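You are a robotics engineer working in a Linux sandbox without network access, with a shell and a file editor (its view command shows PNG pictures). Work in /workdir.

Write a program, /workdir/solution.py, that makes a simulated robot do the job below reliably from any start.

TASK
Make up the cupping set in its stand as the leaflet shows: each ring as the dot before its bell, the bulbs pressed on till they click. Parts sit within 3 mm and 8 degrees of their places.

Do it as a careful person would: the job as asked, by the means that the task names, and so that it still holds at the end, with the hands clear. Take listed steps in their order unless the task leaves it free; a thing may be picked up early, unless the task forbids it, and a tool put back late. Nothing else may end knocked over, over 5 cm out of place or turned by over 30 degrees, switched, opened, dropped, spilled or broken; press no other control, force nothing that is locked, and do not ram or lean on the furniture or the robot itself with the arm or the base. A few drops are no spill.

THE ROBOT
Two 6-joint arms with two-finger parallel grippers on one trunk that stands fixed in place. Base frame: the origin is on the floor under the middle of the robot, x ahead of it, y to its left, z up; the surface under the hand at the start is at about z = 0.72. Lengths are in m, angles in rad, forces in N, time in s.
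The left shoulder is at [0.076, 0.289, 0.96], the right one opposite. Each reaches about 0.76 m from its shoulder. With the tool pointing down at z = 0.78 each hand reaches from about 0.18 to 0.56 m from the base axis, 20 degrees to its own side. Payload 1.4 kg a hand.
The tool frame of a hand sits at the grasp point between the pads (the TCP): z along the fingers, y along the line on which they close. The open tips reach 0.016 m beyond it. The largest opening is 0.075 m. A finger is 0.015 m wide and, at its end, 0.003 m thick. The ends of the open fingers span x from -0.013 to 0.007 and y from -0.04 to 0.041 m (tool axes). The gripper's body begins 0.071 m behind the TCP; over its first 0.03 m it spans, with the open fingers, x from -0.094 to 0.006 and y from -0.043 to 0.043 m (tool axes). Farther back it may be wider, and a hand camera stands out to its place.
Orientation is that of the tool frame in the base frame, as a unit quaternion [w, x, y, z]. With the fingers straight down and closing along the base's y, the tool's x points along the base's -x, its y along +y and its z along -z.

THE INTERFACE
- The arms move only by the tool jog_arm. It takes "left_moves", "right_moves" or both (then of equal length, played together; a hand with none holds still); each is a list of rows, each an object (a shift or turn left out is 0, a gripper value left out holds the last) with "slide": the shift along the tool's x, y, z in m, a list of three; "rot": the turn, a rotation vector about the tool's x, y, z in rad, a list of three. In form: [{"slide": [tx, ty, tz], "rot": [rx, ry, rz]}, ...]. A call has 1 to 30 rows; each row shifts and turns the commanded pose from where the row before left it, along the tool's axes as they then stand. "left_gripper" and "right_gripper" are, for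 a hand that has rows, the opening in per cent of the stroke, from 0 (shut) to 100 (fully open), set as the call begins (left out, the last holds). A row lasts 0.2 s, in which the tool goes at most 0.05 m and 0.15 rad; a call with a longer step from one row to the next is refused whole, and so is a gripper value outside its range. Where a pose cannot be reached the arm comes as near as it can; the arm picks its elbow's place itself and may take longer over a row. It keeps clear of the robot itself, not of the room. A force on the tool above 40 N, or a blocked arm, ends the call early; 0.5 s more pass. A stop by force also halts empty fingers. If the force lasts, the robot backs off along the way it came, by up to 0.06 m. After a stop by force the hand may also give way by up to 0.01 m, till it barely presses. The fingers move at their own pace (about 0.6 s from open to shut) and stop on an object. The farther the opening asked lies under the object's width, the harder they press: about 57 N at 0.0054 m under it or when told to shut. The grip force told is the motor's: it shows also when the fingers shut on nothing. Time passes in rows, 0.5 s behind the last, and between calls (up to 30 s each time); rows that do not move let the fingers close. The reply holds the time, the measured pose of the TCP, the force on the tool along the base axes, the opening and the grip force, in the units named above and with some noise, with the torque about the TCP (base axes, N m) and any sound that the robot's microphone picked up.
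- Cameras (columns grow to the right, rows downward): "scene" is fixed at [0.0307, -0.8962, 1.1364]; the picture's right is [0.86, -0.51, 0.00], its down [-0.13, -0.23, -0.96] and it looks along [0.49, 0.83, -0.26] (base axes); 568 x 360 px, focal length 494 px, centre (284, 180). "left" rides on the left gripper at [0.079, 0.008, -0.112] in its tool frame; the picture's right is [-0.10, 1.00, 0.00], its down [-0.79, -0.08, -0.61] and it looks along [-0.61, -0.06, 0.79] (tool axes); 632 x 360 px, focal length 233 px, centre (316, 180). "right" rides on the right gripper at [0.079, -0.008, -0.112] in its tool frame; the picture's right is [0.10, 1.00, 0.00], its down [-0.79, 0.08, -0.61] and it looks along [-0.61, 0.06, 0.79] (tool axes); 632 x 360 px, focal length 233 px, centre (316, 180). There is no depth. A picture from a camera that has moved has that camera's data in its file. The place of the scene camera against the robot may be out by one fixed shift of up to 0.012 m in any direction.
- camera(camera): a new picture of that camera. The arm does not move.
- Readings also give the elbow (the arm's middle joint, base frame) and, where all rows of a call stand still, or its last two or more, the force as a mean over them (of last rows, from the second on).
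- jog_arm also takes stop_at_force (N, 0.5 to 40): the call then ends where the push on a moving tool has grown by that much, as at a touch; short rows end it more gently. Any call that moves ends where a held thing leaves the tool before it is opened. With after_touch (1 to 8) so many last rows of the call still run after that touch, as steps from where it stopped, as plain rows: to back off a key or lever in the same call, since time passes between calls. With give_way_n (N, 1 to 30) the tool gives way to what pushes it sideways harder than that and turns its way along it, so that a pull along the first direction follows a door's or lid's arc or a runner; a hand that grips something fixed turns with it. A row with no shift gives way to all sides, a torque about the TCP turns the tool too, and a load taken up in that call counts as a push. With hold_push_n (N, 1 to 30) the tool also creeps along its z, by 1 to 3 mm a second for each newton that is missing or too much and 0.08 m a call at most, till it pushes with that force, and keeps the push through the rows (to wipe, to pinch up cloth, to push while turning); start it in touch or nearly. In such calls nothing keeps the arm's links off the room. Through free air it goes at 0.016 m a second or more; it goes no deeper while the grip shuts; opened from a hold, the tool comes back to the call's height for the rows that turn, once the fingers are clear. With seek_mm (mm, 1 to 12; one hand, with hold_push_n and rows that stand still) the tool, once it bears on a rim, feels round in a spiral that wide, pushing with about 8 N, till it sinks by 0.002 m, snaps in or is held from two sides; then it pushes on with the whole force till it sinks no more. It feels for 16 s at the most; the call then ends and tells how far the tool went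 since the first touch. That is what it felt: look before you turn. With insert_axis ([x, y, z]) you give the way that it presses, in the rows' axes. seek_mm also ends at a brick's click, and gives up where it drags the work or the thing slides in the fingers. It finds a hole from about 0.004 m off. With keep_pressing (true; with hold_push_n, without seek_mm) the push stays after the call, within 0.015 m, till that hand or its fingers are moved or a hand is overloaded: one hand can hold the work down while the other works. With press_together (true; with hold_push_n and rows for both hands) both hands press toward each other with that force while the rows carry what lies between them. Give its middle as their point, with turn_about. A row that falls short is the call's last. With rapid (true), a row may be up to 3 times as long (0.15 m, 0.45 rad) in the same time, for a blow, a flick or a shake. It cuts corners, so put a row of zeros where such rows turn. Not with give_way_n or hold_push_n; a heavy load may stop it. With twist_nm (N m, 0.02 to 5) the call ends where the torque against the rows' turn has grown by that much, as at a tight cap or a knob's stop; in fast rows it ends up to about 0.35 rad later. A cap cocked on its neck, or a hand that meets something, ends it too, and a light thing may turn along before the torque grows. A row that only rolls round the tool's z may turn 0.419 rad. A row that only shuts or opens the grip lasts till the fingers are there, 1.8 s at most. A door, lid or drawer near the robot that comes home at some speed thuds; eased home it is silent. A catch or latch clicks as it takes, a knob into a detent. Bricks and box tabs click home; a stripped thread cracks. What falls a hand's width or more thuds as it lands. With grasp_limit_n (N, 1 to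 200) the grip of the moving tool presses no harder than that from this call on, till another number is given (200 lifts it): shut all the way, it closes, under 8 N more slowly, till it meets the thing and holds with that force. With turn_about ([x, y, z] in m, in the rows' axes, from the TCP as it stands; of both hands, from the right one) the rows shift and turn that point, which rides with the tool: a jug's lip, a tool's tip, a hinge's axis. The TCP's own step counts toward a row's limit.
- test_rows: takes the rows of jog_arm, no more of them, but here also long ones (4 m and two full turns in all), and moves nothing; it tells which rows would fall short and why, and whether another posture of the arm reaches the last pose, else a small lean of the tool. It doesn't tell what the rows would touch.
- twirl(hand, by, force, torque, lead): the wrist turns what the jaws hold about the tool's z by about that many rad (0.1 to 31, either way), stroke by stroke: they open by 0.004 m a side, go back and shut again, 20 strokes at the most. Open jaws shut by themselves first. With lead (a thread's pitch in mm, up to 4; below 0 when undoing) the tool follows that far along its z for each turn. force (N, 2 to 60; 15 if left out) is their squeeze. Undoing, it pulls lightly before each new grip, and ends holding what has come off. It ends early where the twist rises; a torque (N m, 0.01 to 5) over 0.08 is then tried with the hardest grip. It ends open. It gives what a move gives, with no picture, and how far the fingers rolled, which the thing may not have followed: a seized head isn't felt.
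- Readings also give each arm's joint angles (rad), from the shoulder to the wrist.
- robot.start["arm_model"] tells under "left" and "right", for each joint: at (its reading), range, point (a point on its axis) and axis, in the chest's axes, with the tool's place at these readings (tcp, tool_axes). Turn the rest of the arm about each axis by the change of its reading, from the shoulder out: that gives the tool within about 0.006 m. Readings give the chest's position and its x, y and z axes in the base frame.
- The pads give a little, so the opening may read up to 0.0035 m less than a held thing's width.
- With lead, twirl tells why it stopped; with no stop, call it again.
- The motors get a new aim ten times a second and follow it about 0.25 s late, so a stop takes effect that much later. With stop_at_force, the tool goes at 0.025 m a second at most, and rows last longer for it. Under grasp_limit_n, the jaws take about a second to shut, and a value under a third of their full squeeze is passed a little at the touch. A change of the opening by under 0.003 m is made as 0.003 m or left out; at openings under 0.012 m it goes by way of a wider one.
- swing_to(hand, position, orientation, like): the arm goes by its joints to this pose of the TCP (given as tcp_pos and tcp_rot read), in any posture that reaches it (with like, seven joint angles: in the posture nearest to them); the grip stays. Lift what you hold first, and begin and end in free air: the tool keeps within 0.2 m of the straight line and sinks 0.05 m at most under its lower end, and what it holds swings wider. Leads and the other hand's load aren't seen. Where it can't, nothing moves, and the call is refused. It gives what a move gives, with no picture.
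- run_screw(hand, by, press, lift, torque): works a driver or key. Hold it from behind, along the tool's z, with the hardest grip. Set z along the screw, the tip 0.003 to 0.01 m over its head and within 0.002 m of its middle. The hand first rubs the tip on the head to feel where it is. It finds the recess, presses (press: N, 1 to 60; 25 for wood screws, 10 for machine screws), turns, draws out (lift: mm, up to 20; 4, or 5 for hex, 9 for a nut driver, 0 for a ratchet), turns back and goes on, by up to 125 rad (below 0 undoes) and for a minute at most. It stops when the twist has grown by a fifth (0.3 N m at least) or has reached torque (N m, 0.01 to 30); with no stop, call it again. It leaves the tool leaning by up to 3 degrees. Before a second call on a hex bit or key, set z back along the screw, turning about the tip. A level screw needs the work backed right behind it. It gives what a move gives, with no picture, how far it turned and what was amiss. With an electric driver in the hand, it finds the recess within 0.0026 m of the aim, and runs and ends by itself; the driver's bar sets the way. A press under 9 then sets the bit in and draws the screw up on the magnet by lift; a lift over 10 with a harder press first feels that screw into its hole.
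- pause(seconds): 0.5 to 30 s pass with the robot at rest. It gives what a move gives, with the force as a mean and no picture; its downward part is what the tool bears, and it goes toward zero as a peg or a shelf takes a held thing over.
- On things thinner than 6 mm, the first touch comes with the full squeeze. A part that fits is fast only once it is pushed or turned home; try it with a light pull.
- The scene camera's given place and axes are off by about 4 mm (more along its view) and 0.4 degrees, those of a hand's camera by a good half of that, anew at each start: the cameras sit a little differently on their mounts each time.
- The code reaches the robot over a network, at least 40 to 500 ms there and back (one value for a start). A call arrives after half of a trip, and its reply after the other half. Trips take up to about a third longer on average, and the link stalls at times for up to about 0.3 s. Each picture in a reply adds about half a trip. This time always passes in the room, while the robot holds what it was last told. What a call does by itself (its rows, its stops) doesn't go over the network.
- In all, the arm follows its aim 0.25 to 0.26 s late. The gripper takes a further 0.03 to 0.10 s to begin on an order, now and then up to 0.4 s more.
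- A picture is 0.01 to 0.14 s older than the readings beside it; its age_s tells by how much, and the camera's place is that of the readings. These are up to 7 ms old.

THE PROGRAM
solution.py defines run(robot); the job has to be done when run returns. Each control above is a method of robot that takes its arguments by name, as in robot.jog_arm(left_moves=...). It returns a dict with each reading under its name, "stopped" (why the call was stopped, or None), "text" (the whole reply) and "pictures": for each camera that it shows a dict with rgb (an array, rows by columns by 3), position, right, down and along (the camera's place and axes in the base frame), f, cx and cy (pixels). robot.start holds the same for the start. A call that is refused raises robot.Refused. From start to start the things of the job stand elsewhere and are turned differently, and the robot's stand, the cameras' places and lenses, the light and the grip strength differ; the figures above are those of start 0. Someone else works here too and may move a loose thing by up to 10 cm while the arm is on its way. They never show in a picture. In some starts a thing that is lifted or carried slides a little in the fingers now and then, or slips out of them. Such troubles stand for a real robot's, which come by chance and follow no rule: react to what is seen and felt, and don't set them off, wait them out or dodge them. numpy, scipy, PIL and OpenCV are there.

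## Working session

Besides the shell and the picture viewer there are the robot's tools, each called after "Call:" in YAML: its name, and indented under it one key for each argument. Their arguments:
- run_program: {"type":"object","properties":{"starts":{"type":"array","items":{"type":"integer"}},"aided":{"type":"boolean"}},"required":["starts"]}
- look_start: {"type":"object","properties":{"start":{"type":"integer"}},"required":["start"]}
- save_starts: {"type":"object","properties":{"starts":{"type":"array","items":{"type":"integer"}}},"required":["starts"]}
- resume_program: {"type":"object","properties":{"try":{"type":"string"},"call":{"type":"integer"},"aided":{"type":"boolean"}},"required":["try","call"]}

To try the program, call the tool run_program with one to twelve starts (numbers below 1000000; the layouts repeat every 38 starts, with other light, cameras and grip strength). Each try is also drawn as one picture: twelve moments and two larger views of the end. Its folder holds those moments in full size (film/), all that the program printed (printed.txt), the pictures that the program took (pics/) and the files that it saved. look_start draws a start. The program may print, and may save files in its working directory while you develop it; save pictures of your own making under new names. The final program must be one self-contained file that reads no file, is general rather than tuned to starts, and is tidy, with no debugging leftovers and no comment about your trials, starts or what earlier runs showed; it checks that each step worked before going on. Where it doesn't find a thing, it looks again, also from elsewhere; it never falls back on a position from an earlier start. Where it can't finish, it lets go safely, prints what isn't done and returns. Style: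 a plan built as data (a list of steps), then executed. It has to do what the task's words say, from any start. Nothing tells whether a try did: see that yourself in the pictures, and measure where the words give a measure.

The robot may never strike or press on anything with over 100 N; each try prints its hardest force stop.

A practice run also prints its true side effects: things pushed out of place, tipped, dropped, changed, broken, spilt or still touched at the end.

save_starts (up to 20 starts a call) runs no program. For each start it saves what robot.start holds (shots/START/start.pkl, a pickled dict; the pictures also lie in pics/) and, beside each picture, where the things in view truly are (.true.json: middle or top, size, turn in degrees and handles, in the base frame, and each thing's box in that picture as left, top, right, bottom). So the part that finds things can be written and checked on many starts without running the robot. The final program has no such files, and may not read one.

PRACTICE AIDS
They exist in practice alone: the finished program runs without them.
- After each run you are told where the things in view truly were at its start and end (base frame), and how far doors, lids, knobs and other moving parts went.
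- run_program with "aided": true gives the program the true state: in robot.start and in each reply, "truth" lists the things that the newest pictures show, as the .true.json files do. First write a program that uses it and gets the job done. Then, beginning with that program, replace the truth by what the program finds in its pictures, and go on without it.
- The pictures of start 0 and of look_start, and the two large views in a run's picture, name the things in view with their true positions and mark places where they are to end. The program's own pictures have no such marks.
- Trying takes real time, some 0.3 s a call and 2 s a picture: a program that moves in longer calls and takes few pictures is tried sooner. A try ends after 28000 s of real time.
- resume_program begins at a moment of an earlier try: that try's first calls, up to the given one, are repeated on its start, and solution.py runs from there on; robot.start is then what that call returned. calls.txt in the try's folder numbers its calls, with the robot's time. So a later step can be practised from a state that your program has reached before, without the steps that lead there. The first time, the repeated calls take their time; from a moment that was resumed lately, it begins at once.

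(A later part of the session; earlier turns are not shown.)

```bash
cd /workdir && cat src/d_hand.py src/e_arm.py
```

```text
# ---------------------------------------------------------------- the hand

FULL_OPENING = .075
FINGER_FRONT = .0058
# A finger from its tip to its root, in the tool frame: z, thickness, x of its back edge.
FINGER = np.array([(15.5, 2.6, -4.8), (8, 4, -11.8), (0, 5.4, -18.6), (-10, 7.1, -24.7), (-20, 11, -31.2),
                   (-30, 15.2, -37.8), (-42, 22, -60), (-52, 29, -88), (-64, 36, -92)]) / 1000


def hand_outline(width):
    """Convex pieces of the hand, as its own camera sees them."""
    pieces = [np.array(list(itertools.product((-.094, .007), (-.05, .05), (-.06, -.10))))]
    for s, ends in itertools.product((-1, 1), (FINGER[:4], FINGER[3:6], FINGER[5:])):
        corners = [(x, y, z) for z, thick, back in ends
                   for x, y in ((FINGER_FRONT, 0), (FINGER_FRONT, thick), (back, 0), (back, .0025))]
        pieces.append((np.array(corners) + (0, width / 2, 0)) * (1, s, 1))
    return pieces


def hand_balls(width):
    """Balls that cover the hand: their middles in the tool frame, and their radii."""
    finger = []
    for z in np.array([15.5, 11, 5, -3, -12, -21, -30, -41, -52, -62]) / 1000:
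        thick, back = (np.interp(-z, -FINGER[:, 0], FINGER[:, k]) for k in (1, 2))
        inset = min(thick / 2, .007) if z < .015 else 0
        for x in np.linspace(FINGER_FRONT - inset, back + inset, 3 if z > -.035 else 5):
            across = {inset, thick - inset} if x > back / 2 else {inset}
            finger += [(x, width / 2 + y, z, inset) for y in across]
    body = [(x, y, -.078, .014) for x in np.linspace(-.084, -.004, 4) for y in (-.034, -.011, .011, .034)]
    body += [(-.044, 0, z, .034) for z in (-.115, -.145, -.175)]
    body += [(x, 0, -.122, .012) for x in (0, .02, .04, .06)] + [(.0873, y, -.1227, .014) for y in (-.012, 0, .012)]
    balls = np.vstack([finger, np.array(finger) * (1, -1, 1, 1), body])
    return balls[:, :3], balls[:, 3]


def finger_edges(width):
    """Points on the outline of the open fingers, with the directions along it and out of it."""
    z, thick, back = FINGER[:6].T
    outer, inner = np.c_[0 * z + FINGER_FRONT, thick, z], np.c_[back, 0 * z, z]
    tip = np.array([(FINGER_FRONT, 0, z[0])])
    found = []
    for line, out in ((outer, (0, 1, 0)), (np.vstack([tip, inner]), (0, -1, 0)), (np.vstack([tip, outer[:1]]), UP)):
        for s, (a, b), share in itertools.product((-1, 1), zip(line, line[1:]), (.125, .375, .625, .875)):
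            found.append(np.array([a + share * (b - a) + (0, width / 2, 0), unit(b - a), out]) * (1, s, 1))
    return np.swapaxes(found, 0, 1)


def fit_fingers(sightings, mount):
    """The camera's pose in the frame of the fingers, from (view, width) of the empty, open hand."""
    x = np.zeros(6)
    for reach in (10, 7, 4, 3, 2):
        camera, edges = from_twist(x) @ mount, []
        for view, width in sightings:
            points, along, out = finger_edges(width)
            pixels, normals = view.across(points, along, out, camera)
            light = view.rgb.max(2)
            values = view.profiles(light, pixels, normals, reach)
            dark = values[:, :-4]
            offsets, roughly = strongest((values[:, 4:] - dark) / (dark + 40) * (dark < 130), reach, .3)
            pixels = pixels + offsets[:, None] * normals
            values = view.profiles(light, pixels, normals, 2)
            offsets, found = strongest(values[:, 4:] - values[:, :-4], 2, 25)
            edges.append(np.hstack([points, normals, pixels + offsets[:, None] * normals])[roughly & found])
        points, normals, seen = np.split(np.vstack(edges), (3, 5), 1)
        x, _, _ = robust_fit(lambda v: np.sum((view.project(points, from_twist(v) @ mount) - seen) * normals, 1),
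                             x, np.diag(np.repeat([.0023, .004], 3) ** -2), reach / 3, 2)
    return from_twist(x) @ mount


def settled_pose(shape, P, sight, tool, grip, width):
    """A part's pose once the fingers have shut on it. They centre it, and squash and turn a bulb a little."""
    P = shifted(P, -tool[:3, 1] * in_frame(tool, carry(P, grip[None])[0])[1])
    if shape is not BULB:
        return P
    squashed = tool @ np.diag([1, min(1, (width + .002) / (2 * shape.radius)), 1, 1]) @ inv(tool) @ P
    lever = P[:3, 2] * shape.height / 2 - P[:3, :3] @ grip
    turns = .09 * np.hstack([np.cross(np.eye(3), lever), np.eye(3)])
    spread = np.diag(np.repeat([.0004, .005], 3) ** 2) + turns.T @ turns
    return fit_part(shape, squashed, [sight], inv(spread), (.003, .003, .002, .0015))[0] @ inv(squashed) @ P


def grain(view):
    """The strength and the direction of the edge at each pixel. Its angle is doubled, so either side may be darker."""
    if "grain" not in view.maps:
        logs = np.log(view.rgb + 15)
        x, y = (cv2.Sobel(logs, cv2.CV_32F, *order) / 8 for order in ((1, 0), (0, 1)))
        directions = np.stack([x * x - y * y, 2 * x * y], -1).sum(2)
        view.maps["grain"] = directions / ((x * x + y * y).sum(2)[..., None] + .04 ** 2)
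    return view.maps["grain"]


def marks_on(shape, P, view, hidden):
    """Edges that the view shows on a part: rows of a point in the part's frame and the grain there."""
    corners = view.project(carry(P, shape.skin))
    pixels = np.argwhere((hidden == 0) & (norm(grain(view)) > .3))[:, ::-1] + .5
    pixels = pixels[np.all((pixels > corners.min(0) - 2) & (pixels < corners.max(0) + 2), 1)]
    rays = unit(np.c_[(pixels - view.centre) / view.f, np.ones(len(pixels))]) @ view.camera[:3, :3].T
    eye = view.camera[:3, 3]
    points = eye + rays[:, None] * (norm(Part(shape, P).middle() - eye) + np.arange(-.05, .05, .001))[:, None]
    gaps = np.maximum(shape.distance(P, points), 0)
    points = points[np.arange(len(gaps)), np.argmin(gaps, 1)]
    marks = np.c_[in_frame(P, points), view.sample(grain(view), pixels)][gaps.min(1) < .0012]
    return marks[::len(marks) // 300 + 1]


def slipped_pose(P, marks, view, hidden, pivot, axis, ways):
    """The pose of a held part by its marks. It may have slid one of these ways, and turned about the pads' axis."""
    lengths = np.r_[0, np.arange(.002, .0151, .001)]
    slides = (unit(ways - np.outer(ways @ axis, axis))[:, None] * lengths[:, None]).reshape(-1, 3)
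    marks = marks[view.open_at(view.project(carry(P, marks[:, :3])), hidden)]
    options = []
    for angle in np.arange(-30, 31, 2.5):
        turned = moved(P, pivot, np.r_[0, 0, 0, axis * angle * DEG])
        seen = view.sample(grain(view), view.project(carry(turned, marks[:, :3]) + slides[:, None]))
        likeness = np.sum(seen * marks[:, 3:], (1, 2)) / (np.sum(marks[:, 3:] ** 2) + 30)
        scores = likeness - 5 * norm(slides) - .003 * abs(angle) - .04 * (norm(slides) + abs(angle) > 0)
        options.append((shifted(turned, slides[np.argmax(scores)]), scores.max()))
    return max(options, key=lambda option: option[1])[0]


# ---------------------------------------------------------------- an arm and where it truly is

SIDES = {"left": 1, "right": -1}
MOUNTS = {"left": from_twist((.07941, .00773, -.11245, -.4967, -.54725, 1.60191)),
          "right": from_twist((.07934, -.00782, -.11152, -.53367, -.48385, 1.41544))}

# The faults of an arm: shift and turn of its base, joint offsets, shift and turn of the camera on
# the hand, sag per torque and play of each joint, and how far it falls short when stretched.
# Their usual values and their spreads:
FAULT_USUAL = np.r_[np.zeros(18), 0, .0005, .0005, .008, .024, 0, .0019, .0002, .0002, .0002, .0005, .0004, 0]
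FAULT_SPREAD = np.r_[.05, .05, .008, .015, .02, .08, 1e-4, .015, .015, .045, .03, .05, [.0025] * 3, [.003] * 3,
                     1e-5, .0004, .0007, .001, .004, 1e-5, .0004, .0003, .0003, .0003, .0005, .0005, .1]
SHORTFALL = np.array([0, -.55, 1, -.5, 0, 0])
PLAY_WIDTH = .002
# The robot's own body in the frame of an arm's chain, and a few balls that stand for the hand.
PEDESTAL, PEDESTAL_Z, COLUMN = (-1, .115, -1, 1), -.085, .06
HAND_BULK = np.array([(87, 0, -121, 25), (-44, 0, -150, 34), (-84, 0, -78, 35), (0, 0, 0, 40), (-44, 0, -210, 34)]) / 1000
FLEX = np.diag(np.repeat([.003, .015], 3) ** 2)  # what a push on the hand adds to the covariance of its pose


def stretch(q):
    return np.maximum(0, -.72 - q[..., 2:3])


def unmodelled(q):
    """The covariance of what the faults leave unexplained of the camera's pose."""
    return np.diag(np.repeat([.00045 + .005 * stretch(q)[0], .0008 + .008 * stretch(q)[0]], 3) ** 2)


CLICK = "snap"  # what the microphone tells of a bulb that goes home


class Setback(Exception):
    """Something went otherwise than planned, so the robot has to look again."""


class Arm:
    """Moves one arm, and learns from pictures of the stand how its readings differ from the truth."""

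    def __init__(self, robot, side):
        self.robot, self.side = robot, side
        self.home = pose(p=(.06, .3 * SIDES[side], .96))
        self.base = None  # the chain's base in the world frame, once the stand has been found
        self.faults, self.doubt = FAULT_USUAL.copy(), np.diag(FAULT_SPREAD ** 2)
        self.sightings = []
        self.last_fix = None
        self.hand_eye = MOUNTS[side]  # the camera in the frame of the fingers
        self.play, self.lead, self.q = np.zeros(6), np.zeros(6), None
        self.white = None
        self.clicked = False
        self.read(robot.start)
        self.command = forward(self.q)

    def read(self, reply):
        s = SIDES[self.side]
        q = np.array(reply[self.side + "_joint angles"])[[0, 1, 3, 4, 5, 6]]
        q = (q - np.array([0, 0, 1, 1, 1, 0]) * np.pi / 2) * (-s, 1, 1, 1, s, s)
        self.refine(q, pose(forward(q)[:3, :3], reply[self.side + "_tcp_pos"] - self.home[:3, 3]))
        self.width = reply[self.side + "_width"]
        self.clicked |= CLICK in reply["text"]
        self.reply = reply

    def refine(self, q, reading):
        """Takes the joint angles near `q` that give this reading of the tool's pose."""
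        for _ in range(2):
            J = jacobian(q)
            q = q + np.linalg.solve(J.T @ J + 1e-5 * np.eye(6), J.T @ difference(reading, forward(q)))
        if self.q is not None:
            self.play = np.clip(self.play + (q - self.q) / PLAY_WIDTH, -1, 1)
        self.q = q

    # -- the model

    def camera_by_model(self, faults, q, play, torques):
        true_q = q + faults[6:12] + faults[18:24] * torques - faults[24:30] * play + faults[30] * stretch(q) * SHORTFALL
        return self.base @ from_twist(faults[:6]) @ forward(true_q) @ from_twist(faults[12:18]) @ MOUNTS[self.side]

    def fix(self, q):
        """What the last picture showed beyond the model; it fades with the distance from there."""
        if self.last_fix is None:
            return np.eye(4)
        return from_twist(self.last_fix[1] * np.exp(-(norm(q - self.last_fix[0]) / .4) ** 2))

    def camera(self):
        return self.camera_by_model(self.faults, self.q, self.play, weight_torques(self.q)) @ self.fix(self.q)

    def tool(self):
        return self.camera() @ inv(self.hand_eye)

    def tool_at(self, q):
        return self.camera_by_model(self.faults, q, 0, weight_torques(q)) @ inv(self.hand_eye)

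    def joints_for(self, tools):
        """The joint readings at which the fingers truly have these poses; NaN where out of reach."""
        flange = self.hand_eye @ inv(from_twist(self.faults[12:18]) @ MOUNTS[self.side])
        true_q = backward(inv(self.base @ from_twist(self.faults[:6])) @ tools @ flange)
        q = true_q - self.faults[6:12] - self.faults[18:24] * weight_torques(true_q)
        return q - self.faults[30] / (1 - self.faults[30]) * stretch(q) * SHORTFALL

    def slack(self, q):
        """How far the joints stay from their ends, the elbow from being stretched and the hand from the robot."""
        both = np.stack([q, q + self.faults[6:12]])
        ends = np.minimum(both - LOW, HIGH - both).min((0, -1))
        points = carry(forward(q), HAND_BULK[:, :3])
        body = np.minimum(box_distance(PEDESTAL, PEDESTAL_Z, points), norm(points[..., :2]) - COLUMN) - HAND_BULK[:, 3]
        return np.nan_to_num(np.minimum.reduce([ends, (both[..., 2].min(0) + 1.1) / 2, 5 * body.min(-1)]), nan=-1)

    def misfits(self, faults, sightings):
        q, play, torques, seen = (np.array([s[k] for s in sightings]) for k in range(4))
        T = inv(seen) @ self.camera_by_model(faults, q, play, torques)
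        return np.hstack([T[:, :3, 3], Rotation.from_matrix(T[:, :3, :3]).as_rotvec()])

    def slopes(self, sightings):
        now = self.misfits(self.faults, sightings)
        changed = [self.misfits(self.faults + 1e-6 * e, sightings) for e in np.eye(len(self.faults))]
        return now, np.moveaxis(np.array(changed) - now, 0, -1) / 1e-6

    def learn(self):
        for _ in range(2):
            misfit, J = self.slopes(self.sightings)
            W = np.array([s[4] for s in self.sightings])
            W = W / (1 + np.einsum("ni,nij,nj->n", misfit, W, misfit) / 30)[:, None, None] if _ else W
            H = np.einsum("nia,nij,njb->ab", J, W, J) + np.diag(FAULT_SPREAD ** -2)
            pull = np.einsum("nia,nij,nj->a", J, W, misfit) + (self.faults - FAULT_USUAL) / FAULT_SPREAD ** 2
            self.doubt = inv(H)
            self.faults = self.faults - self.doubt @ pull

    def picture(self, stand):
        reply = self.robot.camera(camera=self.side)
        picture = reply["pictures"][self.side]
        self.clicked |= CLICK in reply["text"]
        axes = Rotation.from_matrix(np.array([picture[k] for k in ("right", "down", "along")]).T).as_matrix()
        given = pose(axes, picture["position"])
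        self.refine(self.q, inv(self.home) @ given @ inv(MOUNTS[self.side]))
        view = View(picture, self.hand_eye, stand)
        for piece in hand_outline(self.width):
            view.paint(view.hidden, piece, 4)
        view.camera = given if self.base is None else self.camera()
        return view

    def find_stand(self, view):
        """Looks for the stand all over the first picture, and so places the arm in the world."""
        given, spread = view.camera, np.diag(np.repeat([.03, .06], 3) ** 2)
        guesses = stand_candidates(view, (.53, 0), np.arange(-20, 21, 5) * DEG, np.arange(-.1, .11, .05))
        seen = max((track_stand(view, guess, spread, (14, 10, 7, 4, 2, 2)) for guess in guesses), key=lambda s: s.fitting)
        if not seen.good() or seen.fitting < 150:
            return False
        offset = seen.camera @ inv(given)
        level = turn(2, np.arctan2(offset[1, 0], offset[0, 0]))
        self.base = pose(level, (seen.camera[:3, 3] - level @ given[:3, 3]) * (1, 1, 0)) @ self.home
        self.take_sighting(view, seen, spread, None)
        return True

    def locate(self, view, hidden, touching):
        """Corrects the view's poses, and the arm's model, by the edges of the stand and the board in it.

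        Where they aren't as expected, either the stand has slid or the model is worse than thought."""
        state = (self.q, self.play, weight_torques(self.q))
        guess = self.camera_by_model(self.faults, *state)
        J = self.slopes([state + (guess,)])[1][0]
        usual = J @ self.doubt @ J.T + unmodelled(self.q) + FLEX * touching
        explanations = []
        for penalty, spread, slide in ((0, usual, 1e-6), (10, usual, .008), (15, 25 * usual, 1e-6)):
            blur = 1.5 * view.f * ((np.sqrt(np.trace(spread[:3, :3])) + slide) / .25 + np.sqrt(np.trace(spread[3:, 3:])))
            seen = track_stand(view, guess, spread, [r for r in (14, 10, 7, 5) if r < blur] + [3, 2], hidden, slide=slide)
            change = to_twist(inv(guess) @ seen.camera)
            score = seen.fitting - change @ np.linalg.solve(spread, change) / 2 - penalty
            explanations.append((score * seen.good(), seen))
            if touching or score > seen.in_sight * .9 - 10:
                break
        seen = max(explanations, key=lambda e: e[0])[1]
        self.last_fix = None
        if seen.good() and touching:
            self.last_fix = self.q, to_twist(inv(guess) @ seen.camera)
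        elif seen.good():
            self.take_sighting(view, seen, usual, hidden)
        view.camera = self.camera()
        return seen

    def take_sighting(self, view, seen, spread, hidden):
        seen = track_stand(view, seen.camera, 400 * spread, (2,), hidden, seen.stand)
        weight = inv(inv(seen.information + 1e-6 * inv(spread)) + unmodelled(self.q))
        self.sightings = self.sightings[:10] + self.sightings[10:][-50:]
        self.sightings.append((self.q, self.play, weight_torques(self.q), seen.camera, weight))
        self.learn()
        self.last_fix = self.q, unmodelled(self.q) @ weight @ to_twist(inv(self.camera()) @ seen.camera)
        view.camera, view.stand = self.camera(), seen.stand

    # -- moves

    def jog(self, commands, step=.045, opening=None, rest=0, **options):
        """Leads the commanded pose through these poses, as far as the arm can follow."""
        rows = []
        for goal in commands:
            v = to_twist(inv(self.command) @ goal)
            count = int(max(norm(v[:3]) / step, norm(v[3:]) / min(.14, 4 * step))) + 1
            path = [self.command @ from_twist(v * k / count) for k in range(count + 1)]
            moves = [to_twist(inv(a) @ b) for a, b in zip(path, path[1:])]
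            rows += [{"slide": m[:3].tolist(), "rot": m[3:].tolist()} for m in moves]
            self.command = goal
        rows += [{"slide": [0, 0, 0]}] * rest
        if opening is not None:
            options[self.side + "_gripper"] = float(np.clip(opening / FULL_OPENING, 0, 1) * 100)
        for first in range(0, len(rows), 30):
            try:
                self.read(self.robot.jog_arm(**{self.side + "_moves": rows[first:first + 30]}, **options))
                stopped = self.reply["stopped"]
            except self.robot.Refused as refusal:
                stopped = f"a move was refused: {refusal}"
            if stopped or "out of reach" in self.reply["text"]:
                self.stay()
                if stopped:
                    raise Setback(stopped)
                break

    def stay(self):
        """Commands the pose that the arm has come to, so that the command is known again after a stop."""
        self.command, self.lead = forward(self.q), np.zeros(6)
        at, turned, joints = (list(self.reply[self.side + key]) for key in ("_tcp_pos", "_tcp_rot", "_joint angles"))
        with contextlib.suppress(self.robot.Refused):
            self.read(self.robot.swing_to(hand=self.side, position=at, orientation=turned, like=joints))

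    def travel(self, path, **options):
        """Moves through these joint angles."""
        self.lead = np.zeros(6)
        self.jog(forward(path[1:]), **options)

    def aim_for(self, goal):
        q = self.q + self.joints_for(goal) - self.joints_for(self.tool())
        if np.isnan(q).any() or norm(self.miss(goal)) > .09:
            raise Setback("a pose is out of reach")
        return q

    def led(self, q):
        T = forward(q)
        return moved(T, T[:3, 3], self.lead)

    def edge_to(self, goal, gain=.6, **options):
        """A short straight move of the fingers to a true pose. It learns by how much the arm trails."""
        q = self.aim_for(goal)
        self.jog([self.led(q)], **options)
        limit = np.repeat([.012, .04], 3)
        self.lead = np.clip(self.lead + gain * difference(forward(q), forward(self.q)), -limit, limit)

    def miss(self, goal, point=np.zeros(3)):
        """How far a point that rides with the fingers is from where this pose has it."""
        return carry(goal, point[None])[0] - carry(self.tool(), point[None])[0]

    def settle(self, goal, sideways, upright, point=np.zeros(3), tries=10):
        for _ in range(tries):
            miss = self.miss(goal, point)
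            if norm(miss[:2]) < sideways and abs(miss[2]) < upright:
                break
            self.edge_to(goal)

    def leaning(self, q, push, point=np.zeros(3)):
        """The joint command under which the soft arm stays at q and pushes with this force at a point of the hand."""
        frames = chain(q)
        at = carry(frames[-1], point[None])[..., 0, :]
        torques = np.stack([np.sum(np.cross(at - F[..., :3, 3], push) * F[..., :3, a], -1)
                            for F, a in zip(frames, JOINT_AXES)], -1)
        return q + torques * (1 / STIFFNESS + self.faults[18:24])
```

```bash
cd /workdir && cat src/f_plan.py
```

```text
# ---------------------------------------------------------------- room for the hand

# What lies beside the board and is to be left alone, as boxes and their tops: a dish, its towel and some leads.
BYSTANDERS = (((-.146, .026, .349, .521), .761), ((-.135, .015, .362, .51), .779), ((-.146, .3, -.6, -.316), .733))
SOCKET, SOCKET_Z = (.101, .123, .179, .201), BOARD_Z + .012


class World:
    def __init__(self, parts):
        self.stand = np.eye(4)
        self.parts = parts
        self.mishaps = []  # arms, and poses of their fingers at which something went wrong

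    def but(self, *parts):
        """A copy without these parts."""
        world = copy.copy(self)
        world.parts = [p for p in self.parts if p.pose is not None and p not in parts]
        return world

    def where(self, place):
        return self.stand @ place.pose if place.depth else place.pose

    def floor_distance(self, points):
        return np.minimum.reduce([points[..., 2] - TABLE_Z, box_distance(BOARD, BOARD_Z, points),
                                  box_distance(SOCKET, SOCKET_Z, points),
                                  box_distance(STAND, STAND_Z, in_frame(self.stand, points))])

    def thing_distance(self, points):
        gaps = np.minimum.reduce([(points - LEAFLET_FOOT) @ LEAFLET_FACE] + [box_distance(*b, points) for b in BYSTANDERS])
        for part in self.but().parts:
            near = np.all(abs(points - part.middle()) < .085, -1)
            gaps[near] = np.minimum(gaps[near], part.shape.distance(part.pose, points[near]))
        return gaps

    def room(self, tools, balls):
        """The least gap between the balls of a hand at these poses and anything else.

        The heights of the table, board and stand are known so well that the fingertips may come nearer to them."""
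        points, radii = carry(tools, balls[0]), balls[1]
        floor = self.floor_distance(points) - radii
        floor = np.where(radii < .005, floor * 4, floor)
        return np.minimum(floor, self.thing_distance(points) - radii).min(-1)


# ---------------------------------------------------------------- choosing how to take a part

SPINS = pose(turn(2, np.arange(0, 360, 7.5) * DEG))
TILTS = np.arange(-105, 106, 5) * DEG
DEPTHS = (.004, .009, .0125)  # of the grip along the fingers, beyond the TCP
FINGER_GAP = .006
LEAST_ROOM = -.002  # the balls stand out from the hand by about that much
LIFT = .035
HARDEST_PUSH = 38
MOST_GIVE = .24  # how far the command may lie from the tool before the arm counts as blocked
TIP, BEYOND = 7 * DEG, .004  # how a part lands at a hole
AWKWARD = 3.5  # from this cost on, a detour is looked for


@dataclass(eq=False)
class Hold:
    """A way to hold a part: the pose of the fingers and the point between them in its frame, and their opening."""
    tool: np.ndarray
    grip: np.ndarray
    width: float
    cost: float = 0.0


@dataclass(eq=False)
class Transfer:
    part: Part
    place: Place
    arm: Arm
    hold: Hold
    take: np.ndarray  # poses of the fingers
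    leave: np.ndarray
    cost: float


def opening_for(world, tool, width):
    """How far to open the fingers round a part, so that they stay clear of it and of its neighbours."""
    gaps = np.linspace(.003, FINGER_GAP, 4)
    gap = max(gaps, key=lambda gap: min(gap, world.room(tool, hand_balls(width + 2 * gap))) + .1 * gap)
    return min(width + 2 * gap, FULL_OPENING)


@functools.cache
def holds_of(shape, to_fit):
    """The ways to hold a part; with `to_fit`, only those in which it can be fitted to its place."""
    holds = []
    for grip, tilt in itertools.product(shape.grips, TILTS):
        if to_fit and not grip.firm or abs(grip.skew) == 90 and tilt:
            continue
        point, width = UP * grip.height / 1000, 2 * grip.radius / 1000
        tools = pose(turn(0, grip.skew * DEG), point) @ tool_pose((0, 0, 0), 0, tilt) @ pose(p=-np.outer(DEPTHS, UP))
        points, radii = hand_balls(width + .003)
        free = np.flatnonzero((shape.distance(np.eye(4), carry(tools, points)) - radii).min(1) > .0007)
        holds += [Hold(tools[k], point, width, grip.cost + 60 * DEPTHS[k]) for k in free]
    return holds


def towards_camera(tools):
    """The level direction in the plane of the fingers that points to the camera's side."""
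    return np.cross(UP, unit(tools[..., :3, 1] * (1, 1, 0)))


def tipped(tools, foot, beyond):
    """The fingers' poses turned about a part's foot, so that its low edge is on the camera's side, and moved away."""
    back = towards_camera(tools)
    R = Rotation.from_rotvec(TIP * np.cross(UP, back)).as_matrix()
    return pose(R, foot - R @ foot - beyond * back) @ tools


def reach(world, arm, place, holds, wanted=None, pressing=False):
    """For each hold of a part in this place, the best pose of the fingers and what it costs (inf: none)."""
    P = world.where(place)
    tools = P @ SPINS @ np.array([h.tool for h in holds])[:, None]
    costs = np.full(tools.shape[:2], np.inf)
    which = np.nonzero((tools[..., 2, 2] < -.1) & (True if wanted is None else wanted[:, None]))
    q = arm.joints_for(tools[which])
    slack = arm.slack(q)
    which, q, slack = tuple(w[slack > .02] for w in which), q[slack > .02], slack[slack > .02]
    if not len(q):
        return tools[:, 0], costs[:, 0]
    on_way = [shifted(tools[which], UP * rise) for rise in (0, .015, LIFT)]
    if place.hole:
        on_way.append(shifted(tipped(tools[which], P[:3, 3], BEYOND), UP * (place.depth + .002)))
    for poses in on_way[2:]:
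        slack = np.minimum(slack, arm.slack(arm.joints_for(poses)) + .01)
    cost = np.zeros(len(q))
    if pressing:
        command = arm.leaning(q, -HARDEST_PUSH * UP)
        slack = np.minimum(slack, arm.slack(command) + .01)
        cost += 40 * np.maximum(0, norm(forward(command)[:, :3, 3] - forward(q)[:, :3, 3]) - MOST_GIVE + .03)
    for T in (T for other, T in world.mishaps if other is arm):
        cost += 2 * np.exp(-np.sum(((tools[which] - T) / (.5, .5, .5, .04)) ** 2, (1, 2)))
    widths, room = np.array([h.width for h in holds])[which[0]], np.ones(len(q))
    for width, poses in itertools.product(set(widths), on_way):
        chosen = (widths == width) & (slack > .02) & (room > LEAST_ROOM)
        room[chosen] = np.minimum(room[chosen], world.room(poses[chosen], hand_balls(width + 2 * FINGER_GAP)))
    lean = np.arccos(-tools[which][:, 2, 2])
    cost += np.maximum(0, 1 - room / .012) ** 2 * 3 + 800 * np.maximum(0, .002 - room)
    cost += np.maximum(0, 1 - slack / .15) ** 2 * 2 + 4 * np.maximum(0, -.6 - q[:, 2])
    cost += lean ** 2 + .3 * q[:, 4] ** 2 + .1 * q[:, 5] ** 2
    costs[which] = np.where((slack > .02) & (room > LEAST_ROOM), cost, np.inf)
    best = np.arange(len(holds)), np.argmin(costs, 1)
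    return tools[best], costs[best]


def transfers(world, arms, part, places):
    """The best way to bring the part to each of the places in one go."""
    holds, world = holds_of(part.shape, all(place.depth for place in places)), world.but(part)
    options = [[] for _ in places]
    for arm in arms:
        takes, take_costs = reach(world, arm, Place(part.pose), holds)
        for place, found in zip(places, options):
            leaves, costs = reach(world, arm, place, holds, np.isfinite(take_costs))
            costs = costs + take_costs + [h.cost for h in holds]
            k = np.argmin(costs)
            found.append(Transfer(part, place, arm, holds[k], takes[k], leaves[k], costs[k]))
    return [min(found, key=lambda t: t.cost) for found in options]


def pressing_move(world, arms, part):
    """The best way to hold a part that sits in its place, to press it home."""
    holds, options = holds_of(part.shape, True), []
    for arm in arms:
        tools, costs = reach(world.but(part), arm, part.place, holds, pressing=True)
        options += [Transfer(part, part.place, arm, h, T, T, cost + h.cost) for h, T, cost in zip(holds, tools, costs)]
    return min(options, key=lambda t: t.cost)


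def free_places(world, shape, R, near, count):
    """Some flat and roomy places on the ground for a part turned by R."""
    spots = level_grid((-.24, .07, -.22, .221), .02).reshape(-1, 3)
    spots[:, 2] = ground(spots, world.stand)
    flat = level_around(spots, .035 if R[2, 2] < .9 else shape.radius + .008, world.stand)
    lifted = spots + .02 * UP
    room = np.minimum(world.thing_distance(lifted), box_distance(STAND, 1, in_frame(world.stand, lifted)))
    costs = np.where(flat & (room > shape.radius + .02), norm(spots - near) - 4 * np.minimum(room, .07), np.inf)
    places = []
    while len(places) < count and np.isfinite(costs.min()):
        spot = spots[np.argmin(costs)]
        places.append(Place(resting_pose(shape, spot, R, world.stand)))
        costs[norm(spots - spot) < .08] = np.inf
    return places


def stops_for(world, part):
    """Places on the ground to shift a part to: upright, and if it lies on its side, also lying and turned."""
    world = world.but(part)
    stops = free_places(world, part.shape, np.eye(3), part.middle(), 8)
    if part.pose[2, 2] < .5 and not part.shape.bore:
        for yaw in np.arange(0, 360, 60) * DEG:
            stops += free_places(world, part.shape, turn(2, yaw) @ part.pose[:3, :3], part.middle(), 3)
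    return stops


def detour(world, later, arms, part, place):
    """The best way to a place by way of the ground: its first leg, and the cost of both.

    The second leg is made in the world as it is `later`."""
    best = None, np.inf
    for first in sorted(transfers(world, arms, part, stops_for(world, part)), key=lambda t: t.cost):
        if first.cost + .5 < best[1]:
            cost = first.cost + transfers(later.but(part), arms, Part(part.shape, first.place.pose), [place])[0].cost
            best = min(best, (first, cost), key=lambda b: b[1])
    return best


def easier_move(world, arms, direct):
    """A move to make instead of an awkward one: the part by way of the ground, or a neighbour out of the way."""
    part, options = direct.part, [(direct, direct.cost - 1)]
    options.append(detour(world, world, arms, part, direct.place))
    for other in world.but(part).parts:
        if not other.place and norm(other.middle() - part.middle()) < .2:
            then = transfers(world.but(other), arms, part, [direct.place])[0].cost
            if then < direct.cost - 2:
                stops = [stop for stop in stops_for(world, other) if norm(stop.pose[:3, 3] - part.middle()) > .1]
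                options += [(t, t.cost + then) for t in transfers(world, arms, other, stops)]
    return min(options, key=lambda o: o[1])[0]


def raised(arm, q, height):
    """Joint angles with the fingers near where q has them, but at least at this height."""
    T = arm.tool_at(q)
    outward = unit((T[:3, 3] - arm.base[:3, 3]) * (1, 1, 0))
    leans, pulls = (a.ravel() for a in np.meshgrid(np.arange(0, 50, 5) * DEG, np.arange(0, .08, .01)))
    turns = Rotation.from_rotvec(np.outer(leans, np.cross(outward, UP))).as_matrix()
    options = arm.joints_for(pose(turns @ T[:3, :3], T[:3, 3] + UP * max(0, height - T[2, 3]) - np.outer(pulls, outward)))
    costs = np.where(arm.slack(options) > .03, leans + 10 * pulls, np.inf)
    return options[np.argmin(costs)] if np.isfinite(costs.min()) else q


def joint_path(waypoints):
    path = [waypoints[0]]
    for a, b in zip(waypoints, waypoints[1:]):
        path.extend(np.linspace(a, b, int(abs(b - a).max() / .06) + 2)[1:])


def route(world, arm, goal, balls):
    """Joint angles that lead from where the arm is to `goal`, no higher than the things between need."""
    best = None
    for height in (0, .80, .84, .87, .90, .93, .97):
        path = joint_path([arm.q, raised(arm, arm.q, height), raised(arm, goal, height), goal])
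        tools = arm.tool_at(path)
        from_ends = np.minimum(norm(tools[:, :3, 3] - tools[0, :3, 3]), norm(tools[:, :3, 3] - tools[-1, :3, 3]))
        room = world.room(tools, balls)
        spare = (room - np.minimum(.02, min(room[0], room[-1]) - .002 + .25 * from_ends)).min()
        if best is None or spare > best[0]:
            best = spare, path
        if spare >= 0:
            break
    return best[1]


def viewpoint(world, arm, point, seen_from=(), lowest=0.0):
    """Joint angles from which the hand's camera sees the point well, and not as it did from `seen_from`."""
    outward = point - arm.base[:3, 3]
    grid = np.meshgrid(np.arange(-75, 76, 15) * DEG, np.arange(-25, 56, 8) * DEG, (.17, .2, .23, .26, .3, .34))
    sideways, tilts, distances = (a.ravel() for a in grid)
    tools = tool_pose((0, 0, 0), np.arctan2(outward[1], outward[0]) + sideways, tilts)
    sight = tools[:, :3, :3] @ unit(np.array([-.33, 0, 1]))
    tools = shifted(tools, point - distances[:, None] * sight - tools[:, :3, :3] @ arm.hand_eye[:3, 3])
    q, balls = arm.joints_for(tools), hand_balls(FULL_OPENING)
    costs = 6 * distances + (np.arccos(-sight[:, 2]) - .35) ** 2 + .15 * sideways ** 2
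    for place in seen_from:
        costs += 2 * np.maximum(0, 1 - angle_between(sight, point - place) / .6)
    usable = (arm.slack(q) > .05) & (carry(tools, balls[0])[..., 2].min(1) > lowest)
    usable[usable] = world.room(tools[usable], balls) > .02
    return q[usable][np.argmin(costs[usable])] if usable.any() else None
```

```bash
cd /workdir && cat src/g_job.py
```

```text
# ---------------------------------------------------------------- looking, taking and putting

SURVEYS = (((-.04, .03), (-.21, .09), (-.16, .27), (.02, .24), (.11, .17), (.11, .04)),  # for the left hand
           ((-.28, .04), (-.28, .22), (-.12, .13), (-.04, .32), (.08, .30), (.06, .09)))
ABOVE_ALL = .87
# Shifts towards the camera's side and across its view, by which a place is felt for.
TRIES = np.array([(0, 0), (0, 0), (0, 1), (0, -1), (-1, 0), (1, 0), (0, 0), (-2, 0), (2, 0), (0, 0), (1, 1), (1, -1)])
PRESSING_SQUEEZE = 45
SEATED = .0035


def note(*words):
    pass


def nearest_spin(P, hold, tool):
    """The pose of the fingers on a part at P, in this hold, that is turned least from `tool`."""
    tools = P @ pose(turn(2, np.arange(0, 360, .25) * DEG)) @ hold
    return tools[np.argmax(np.einsum("nij,ij->n", tools[:, :3, :3], tool[:3, :3]))]


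class Worker:
    def __init__(self, robot):
        self.world = World([Part(shape) for shape in [BOTTLE, MUSHROOM] + BELLS + RINGS + [BULB] * len(BELLS)])
        self.arms = [Arm(robot, side) for side in SIDES]
        self.arm = self.arms[1]  # the one at work; the other is parked
        self.held = self.hold = self.in_hand = None
        self.origin = None  # the place from which the held part was taken
        self.glimpses = []  # the last looks at it: the opening, the way down in the tool frame, and marks on it
        self.wary = True  # whether any part that isn't in its place is a reason to look at all of them again

    # -- getting about

    def go(self, q, **options):
        arm = self.arm
        if np.isnan(q).any():
            raise Setback("a pose is out of reach")
        points, radii = hand_balls(max(arm.width, options.get("opening", 0)))
        if self.held:
            own, own_radii = self.held.shape.balls()
            points, radii = np.vstack([points, carry(self.in_hand, own)]), np.r_[radii, own_radii]
        path = joint_path([arm.q, q]) if arm.base is None else route(self.world.but(self.held), arm, q, (points, radii))
        arm.travel(path, rest=1, **options)

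    def park(self):
        self.go(backward(tool_pose((.22, .11 * SIDES[self.arm.side], .01), 0, .15)))

    def use(self, arm):
        if arm is not self.arm:
            self.park()
            self.arm = arm

    def lift(self, height):
        self.arm.lead = np.zeros(6)
        q = raised(self.arm, self.arm.q, self.arm.tool()[2, 3] + height)
        self.arm.jog([forward(q)], step=.012, rest=1)

    # -- looking

    def look(self, touching=False):
        arm, world = self.arm, self.world
        view = arm.picture(world.stand)
        if arm.base is None and not arm.find_stand(view):
            return None
        if self.held:
            self.held.pose = arm.tool() @ self.in_hand
        hidden = view.hidden.copy()
        for part in world.but().parts:
            for skin in part.shape.skins:
                view.paint(hidden, carry(part.pose, skin), 4)
        seen = arm.locate(view, hidden, touching)
        for part in world.parts:
            if part.place:
                part.pose = view.stand @ inv(world.stand) @ part.pose
        world.stand = view.stand
        white = board_colour(view)
        if white is not None:
            arm.white = white if arm.white is None else .8 * arm.white + .2 * white
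        sort_colours(view, arm.white if arm.white is not None else (240, 222, 190))
        note("look", view, seen, touching)
        return view

    def look_at(self, point, views=(), lowest=0.0, opening=0.0):
        """A picture of a point, unlike the given ones; none if the arm at work can't get a view of it."""
        q = viewpoint(self.world, self.arm, point, [view.camera[:3, 3] for view in views], lowest)
        if q is None:
            return []
        self.go(q, opening=opening)
        return [self.look()]

    def get_bearings(self):
        """Finds the stand with the arm at work, from one of several places."""
        s = SIDES[self.arm.side]
        for x, y, heading, tilt in ((.32, -.2, -.2, .4), (.3, -.22, -.5, .45), (.36, -.15, -.1, .5), (.3, -.1, -.3, .3)):
            self.go(backward(tool_pose((x, y * s, .01), heading * s, tilt)), opening=0)
            view = self.look()
            if view:
                return view
        raise Setback("the stand can't be seen")

    def survey(self, points):
        """Pictures of these points and of their mirror images, each by the hand on its side."""
        views = []
        for arm in sorted(self.arms, key=lambda a: a is not self.arm):
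            self.use(arm)
            fingers, first = [], arm.base is None
            if first:
                views.append(self.get_bearings())
            for k, (x, y) in enumerate(points):
                point = np.array([x, y * SIDES[arm.side], BOARD_Z])
                new = self.look_at(point, views[-1:], ABOVE_ALL, FULL_OPENING if first and k < 3 else 0)
                views += new
                fingers += [(view, arm.width) for view in new if arm.width > .07]
            if first and fingers:
                arm.hand_eye = fit_fingers(fingers, MOUNTS[arm.side])
        return views

    def take_stock(self):
        """Finds all loose parts anew. Returns the pictures."""
        placed = [part for part in self.world.parts if part.place]
        loose_parts = [part for part in self.world.parts if not part.place]
        earlier = [Part(part.shape, part.pose) for part in loose_parts if part.pose is not None]
        views = []
        for points in SURVEYS:
            views += self.survey(points)
            for part in loose_parts:
                part.pose = None
            find_parts(loose_parts, placed, views, earlier)
            note("stock", loose_parts)
            if all(part.pose is not None for part in loose_parts):
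                break
        return views

    def first_look(self):
        """Parks one arm to make room for the other, and takes stock."""
        for _ in range(2):
            with contextlib.suppress(Setback):
                self.use(self.arms[0])
                return self.take_stock()
        raise Setback("the stand and its parts can't be made out")

    def check_loose_parts(self, view):
        """Makes sure that the loose parts which the view should show plainly are still there."""
        shifts = level_grid((-.004, .005, -.004, .005), .002).reshape(-1, 3)
        for part in self.world.but().parts:
            if self.wary and not part.place and norm(part.middle() - view.camera[:3, 3]) < .33:
                values, shares = contrasts(part.shape, view, part.pose, shifts, masked(view, part, self.world.parts)[1])
                if shares.min() > .6 and (values / shares).max() < CLEAR:
                    self.wary = False
                    raise Setback(f"the {part.shape.name} has been moved")

    def refit(self, part, views, search=False):
        """Follows a loose part in new pictures, of which the last counts most. With `search`, it may have rolled."""
        sights = [masked(view, part, self.world.parts) for view in views]
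        if not search and clarity(part.shape, part.pose, sights[-1:])[1] < .2:
            return
        for view in views[:-1]:
            view.blur = .002
        P, score = fit_resting(part.shape, part.pose, sights, (.006, .005, .004, .003, .002, .0015))
        for start in likeliest_poses(part.shape, part.middle(), views) if search else ():
            other, other_score = fit_resting(part.shape, start, sights)
            if other_score > score + .05:
                P, score = other, other_score
        clear, share = clarity(part.shape, P, sights[-1:])
        note("refit", part, P, score * 100, 100, (clear, share))
        if share > .3 and min(score, 2 * clear) < CLEAR:
            raise Setback(f"the {part.shape.name} isn't where it was")
        part.pose = P

    def look_in_hand(self):
        """Sees how the part sits between the fingers, in which it may have slid or turned."""
        arm, part = self.arm, self.held
        view = self.look()
        self.check_grip()
        tool, sight = arm.tool(), masked(view, part, self.world.parts)
        P = tool @ self.in_hand
        self.glimpses = [glimpse for glimpse in self.glimpses[-3:] if abs(glimpse[0] - arm.width) < .003]
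        if self.glimpses:
            ways = np.array([-UP, tool[:3, :3] @ self.glimpses[-1][1], tool[:3, 2]])
            marks, pivot = np.vstack([glimpse[2] for glimpse in self.glimpses]), carry(P, self.hold.grip[None])[0]
            P = slipped_pose(P, marks, *sight, pivot, tool[:3, 1], ways)
        part.pose = settled_pose(part.shape, P, sight, tool, self.hold.grip, arm.width)
        self.glimpses.append((arm.width, -tool[2, :3], marks_on(part.shape, part.pose, *sight)))
        self.in_hand = inv(tool) @ part.pose
        note("held", part, part.pose, 0, 0, clarity(part.shape, part.pose, [sight]))

    def check_grip(self):
        part = self.held
        if self.hold.width - self.arm.width > part.shape.give + .004:
            self.held = None
            raise Setback(f"the {part.shape.name} has left the fingers")

    def astray(self, part, views):
        """Where a part seems to be, if the views show that it doesn't sit in its place; else None."""
        P, depth = part.pose, part.place.depth
        sights = [masked(view, part, self.world.parts) for view in views]
        starts = [P, shifted(P, UP * depth / 2), shifted(P, UP * depth)]
        starts += [moved(starts[1], P[:3, 3], np.r_[0, 0, 0, 12 * DEG * axis]) for axis in circle(4)]
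        fits = []
        for k, start in enumerate(starts):
            found, _, fitting, in_sight = fit_part(part.shape, start, sights, loose(.003, .08), (.004, .003, .002, .0015))
            fits.append((match(part.shape, found, sights, fitting, in_sight) - .06 * (k > 0), found))
        score, found = max(fits, key=lambda fit: fit[0])
        clear, share = clarity(part.shape, found, sights)
        note("placed", part, found, score * 100, fits[0][0] * 100, (clear, share))
        missing = max(score, clear) < CLEAR / 2
        askew = norm(Part(part.shape, found).middle() - part.middle()) > .004 or found[2, 2] < np.cos(10 * DEG)
        fast = any(other.clicked and norm((other.pose - P)[:2, 3]) < .01 for other in self.world.parts)
        return found if share > .4 and (missing or askew and not fast) else None

    def check_placed(self, part, views):
        """Makes sure that a part sits in its place. In doubt it is looked at from other sides."""
        if not views or self.astray(part, views) is None:
            return
        for _ in range(2):
            views = views + self.look_at(part.middle(), views, opening=FULL_OPENING)
        found = self.astray(part, views)
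        if found is not None:
            part.pose, part.place, part.clicked = found, None, False
            raise Setback(f"the {part.shape.name} doesn't sit in its place")

    def check_stand(self, views):
        for part in self.world.parts:
            if part.place:
                self.check_placed(part, best_views(views, part.middle(), 4))

    # -- taking

    def grasp(self, transfer, squeeze):
        """Shuts the fingers on the part. Returns False instead if it lies otherwise than was planned for."""
        part, hold, tool = transfer.part, transfer.hold, transfer.take
        self.use(transfer.arm)
        arm, planned, opening = self.arm, Part(part.shape, part.pose), opening_for(self.world.but(part), tool, hold.width)
        views = self.look_at(part.middle(), opening=FULL_OPENING)
        if views and part.place:
            self.check_placed(part, views)
        elif views:
            self.check_loose_parts(views[0])
            self.refit(part, views, search=True)
        if norm(part.middle() - planned.middle()) > .006 or angle_between(part.pose[:3, 2], planned.pose[:3, 2]) > .25:
            return False
        tool = nearest_spin(part.pose, hold.tool, tool)
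        self.go(raised(arm, arm.joints_for(transfer.take), tool[2, 3] + .06), opening=min(opening + .01, FULL_OPENING))
        for heights in ((LIFT,), (.02, .004)):
            for height in heights:
                arm.edge_to(shifted(tool, UP * height), step=.012, opening=opening)
            views.append(self.look())
            if not part.place:
                self.refit(part, views)
            tool = nearest_spin(part.pose, hold.tool, tool)
        arm.settle(tool, .0012, .0015)
        note("at", arm.miss(tool) * 1000)
        if norm(arm.miss(tool)) > .004:
            raise Setback(f"the fingers don't get round the {part.shape.name}")
        arm.jog([], opening=0, rest=5, grasp_limit_n=squeeze)
        note("shut", arm.width, hold.width, arm.reply[arm.side + "_grip_force"], inv(arm.tool()) @ part.pose)
        if not -.002 < hold.width - arm.width < part.shape.give:
            raise Setback(f"the fingers missed the {part.shape.name}")
        return True

    def take(self, transfer):
        part = transfer.part
        if not self.grasp(transfer, part.shape.squeeze):
            return False
        self.held, self.hold, self.in_hand = part, transfer.hold, inv(self.arm.tool()) @ part.pose
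        self.origin, self.glimpses = Place(part.pose), []
        self.look_in_hand()
        self.lift(LIFT)
        self.look_in_hand()
        return True

    def release(self, part, width):
        self.arm.jog([], opening=opening_for(self.world.but(part), self.arm.tool(), width), rest=3)
        self.held = None
        self.lift(LIFT)

    # -- putting

    def height_over(self, goal):
        return -self.arm.miss(goal(0), self.in_hand[:3, 3])[2]

    def push(self, tool, force, step=.002):
        """Leads the fingers towards a pose, and has the held part's foot push with this force."""
        arm = self.arm
        arm.jog([arm.led(arm.leaning(arm.aim_for(tool), force, self.in_hand[:3, 3]))], step=step, rest=1)
        self.look(touching=True)

    def hover(self, tool):
        """Brings the held part to where `tool(0)` has it, as exactly as may be."""
        self.arm.edge_to(tool(.006), step=.005)
        self.look_in_hand()
        self.arm.edge_to(tool(.002), step=.005)
        self.arm.settle(tool(0), .0008, .003, self.in_hand[:3, 3], 3)

    def lower(self, goal, height):
        """Lowers the held part from over this height till it bears on something."""
        self.hover(lambda rise: goal(height + .004 + rise))
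        left = aim = self.height_over(goal)
        while aim > -.003 and left - aim < .006:
            aim = max(min(left - .009, aim - .003), -.003)
            self.arm.edge_to(goal(aim), 0, step=.002, rest=1)
            left = self.height_over(goal)
        self.look(touching=True)

    def slide_in(self, goal, depth):
        """Lands the tipped part just beyond its hole, draws it back till its low edge catches, and rights it."""
        def leaning(height, beyond):
            return tipped(goal(height), carry(goal(height), self.in_hand[None, :3, 3])[0], beyond)

        radius = self.held.shape.profile[0, 1]
        self.hover(lambda rise: leaning(depth + radius * TIP + .003 + rise, BEYOND))
        back = towards_camera(self.arm.tool()) * (2.4 if radius > .01 else 1.7)
        self.arm.edge_to(leaning(depth - .001, BEYOND), 0, step=.002)
        self.push(leaning(depth - .001, BEYOND), -.8 * UP)
        note("  landed", self.arm.miss(goal(depth), self.in_hand[:3, 3]) * 1000)
        self.push(leaning(depth - .002, 0), back - 1.2 * UP)
        note("  drawn", self.arm.miss(goal(depth), self.in_hand[:3, 3]) * 1000)
        self.push(goal(self.height_over(goal) - .001), back / 2 - 2 * UP, .003)
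        for _ in range(4):
            before = self.height_over(goal)
            self.push(goal(before), -5 * UP, .004)
            note("  pushed", self.arm.miss(goal(0), self.in_hand[:3, 3]) * 1000)
            if not .002 < self.height_over(goal) < min(before - .001, depth - .003):
                break

    def put(self, place, leave):
        """Brings the held part to a place, feels its way in, and lets go of it there."""
        arm, part = self.arm, self.held
        shift, drifts, arm.clicked = np.zeros(3), [np.zeros(3)], False

        def goal(height):
            return shifted(nearest_spin(self.world.where(place), inv(self.in_hand), leave), UP * height + shift)

        self.go(raised(arm, arm.joints_for(leave), leave[2, 3] + place.depth + .03), step=.035)
        self.look_in_hand()
        arm.edge_to(goal(place.depth + .016), step=.008)
        stuck = place.depth
        for back, across in TRIES[:5] * .002 if place.hole else TRIES * .001:
            way = towards_camera(arm.tool())
            shift = back * way + across * np.cross(UP, way) - np.mean(drifts, 0) * .7
            if place.hole:
                self.slide_in(goal, place.depth)
            else:
                self.lower(goal, stuck)
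                drifts.append(arm.miss(goal(0), self.in_hand[:3, 3]) * (-1, -1, 0))
            stuck = self.height_over(goal)
            note("  bears", arm.miss(goal(0), self.in_hand[:3, 3]) * 1000)
            arm.edge_to(goal(stuck), 0, step=.006)
            if stuck < SEATED + .001 * (part.shape is BULB) or arm.clicked or not place.depth:
                break
            stuck = place.depth if place.hole else min(stuck, place.depth)
            arm.edge_to(goal(stuck + .012), 0, step=.005)
        else:
            raise Setback(f"the {part.shape.name} doesn't go in")
        part.place, part.pose = place if place.depth else None, self.world.where(place)
        part.clicked = arm.clicked and part.shape is BULB
        self.release(part, self.hold.width)
        view = self.look()
        self.lift(.025)
        if part.place:
            self.check_placed(part, [view])
        self.wary = True

    def move(self, transfer):
        note("=====", transfer)
        if self.take(transfer):
            self.put(transfer.place, transfer.leave)

    def press(self, transfer):
        """Takes hold of a part in its place and presses it down, ever harder, till it clicks."""
        note("=====", transfer)
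        arm, part = transfer.arm, transfer.part
        arm.clicked = False
        if not self.grasp(transfer, PRESSING_SQUEEZE):
            return
        q, foot = arm.q, in_frame(arm.tool(), part.pose[:3, 3])
        try:
            for force in range(8, HARDEST_PUSH + 1, 3):
                command = arm.led(arm.leaning(q, -force * UP, foot))
                if arm.clicked or norm(command[:3, 3] - forward(q)[:3, 3]) > MOST_GIVE:
                    break
                arm.jog([command], step=.005, rest=1)
                note("  press", force, (arm.tool_at(arm.q) - arm.tool_at(q))[:3, 3] * 1000, np.array(arm.reply[arm.side + "_contact_force"]), arm.width)
            arm.jog([arm.led(q)], step=.008, rest=1)
        finally:
            part.clicked = arm.clicked
        self.release(part, transfer.hold.width)
        view = self.look()
        self.lift(.025)
        self.check_placed(part, [view])
        if not part.clicked:
            raise Setback(f"the {part.shape.name} doesn't click")

    # -- after a setback

    def set_down(self):
        """Puts the held part on the ground: upright if may be, else as it is held or where it came from."""
        part, world = self.held, self.world.but(self.held)
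        hold = Hold(inv(self.in_hand), self.hold.grip, self.hold.width)
        places = [(0, place) for place in free_places(world, part.shape, np.eye(3), part.middle(), 8)]
        places += [(3, place) for place in free_places(world, part.shape, part.pose[:3, :3], part.middle(), 4)]
        options = []
        for dislike, place in places + [(1, self.origin)]:
            (leave,), (cost,) = reach(world, self.arm, place, [hold])
            options.append((cost + dislike, place, leave))
        cost, place, leave = min(options, key=lambda option: option[0])
        if not np.isfinite(cost):
            raise Setback(f"there is no place for the {part.shape.name}")
        self.put(place, leave)

    def free_hand(self):
        """Sets down what the hand still holds, and lifts the open hand clear."""
        for _ in range(3):
            with contextlib.suppress(Setback):
                if self.held:
                    self.arm.jog([], rest=5)
                    self.check_grip()
                    self.lift(.04)
                    self.look_in_hand()
                    self.set_down()
        if self.held:
            points = carry(self.arm.tool() @ self.in_hand, self.held.shape.skin)
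            with contextlib.suppress(Setback):
                self.lift(-(points[:, 2] - ground(points, self.world.stand)).min())
        self.release(self.held, max(self.arm.width, .036))
```

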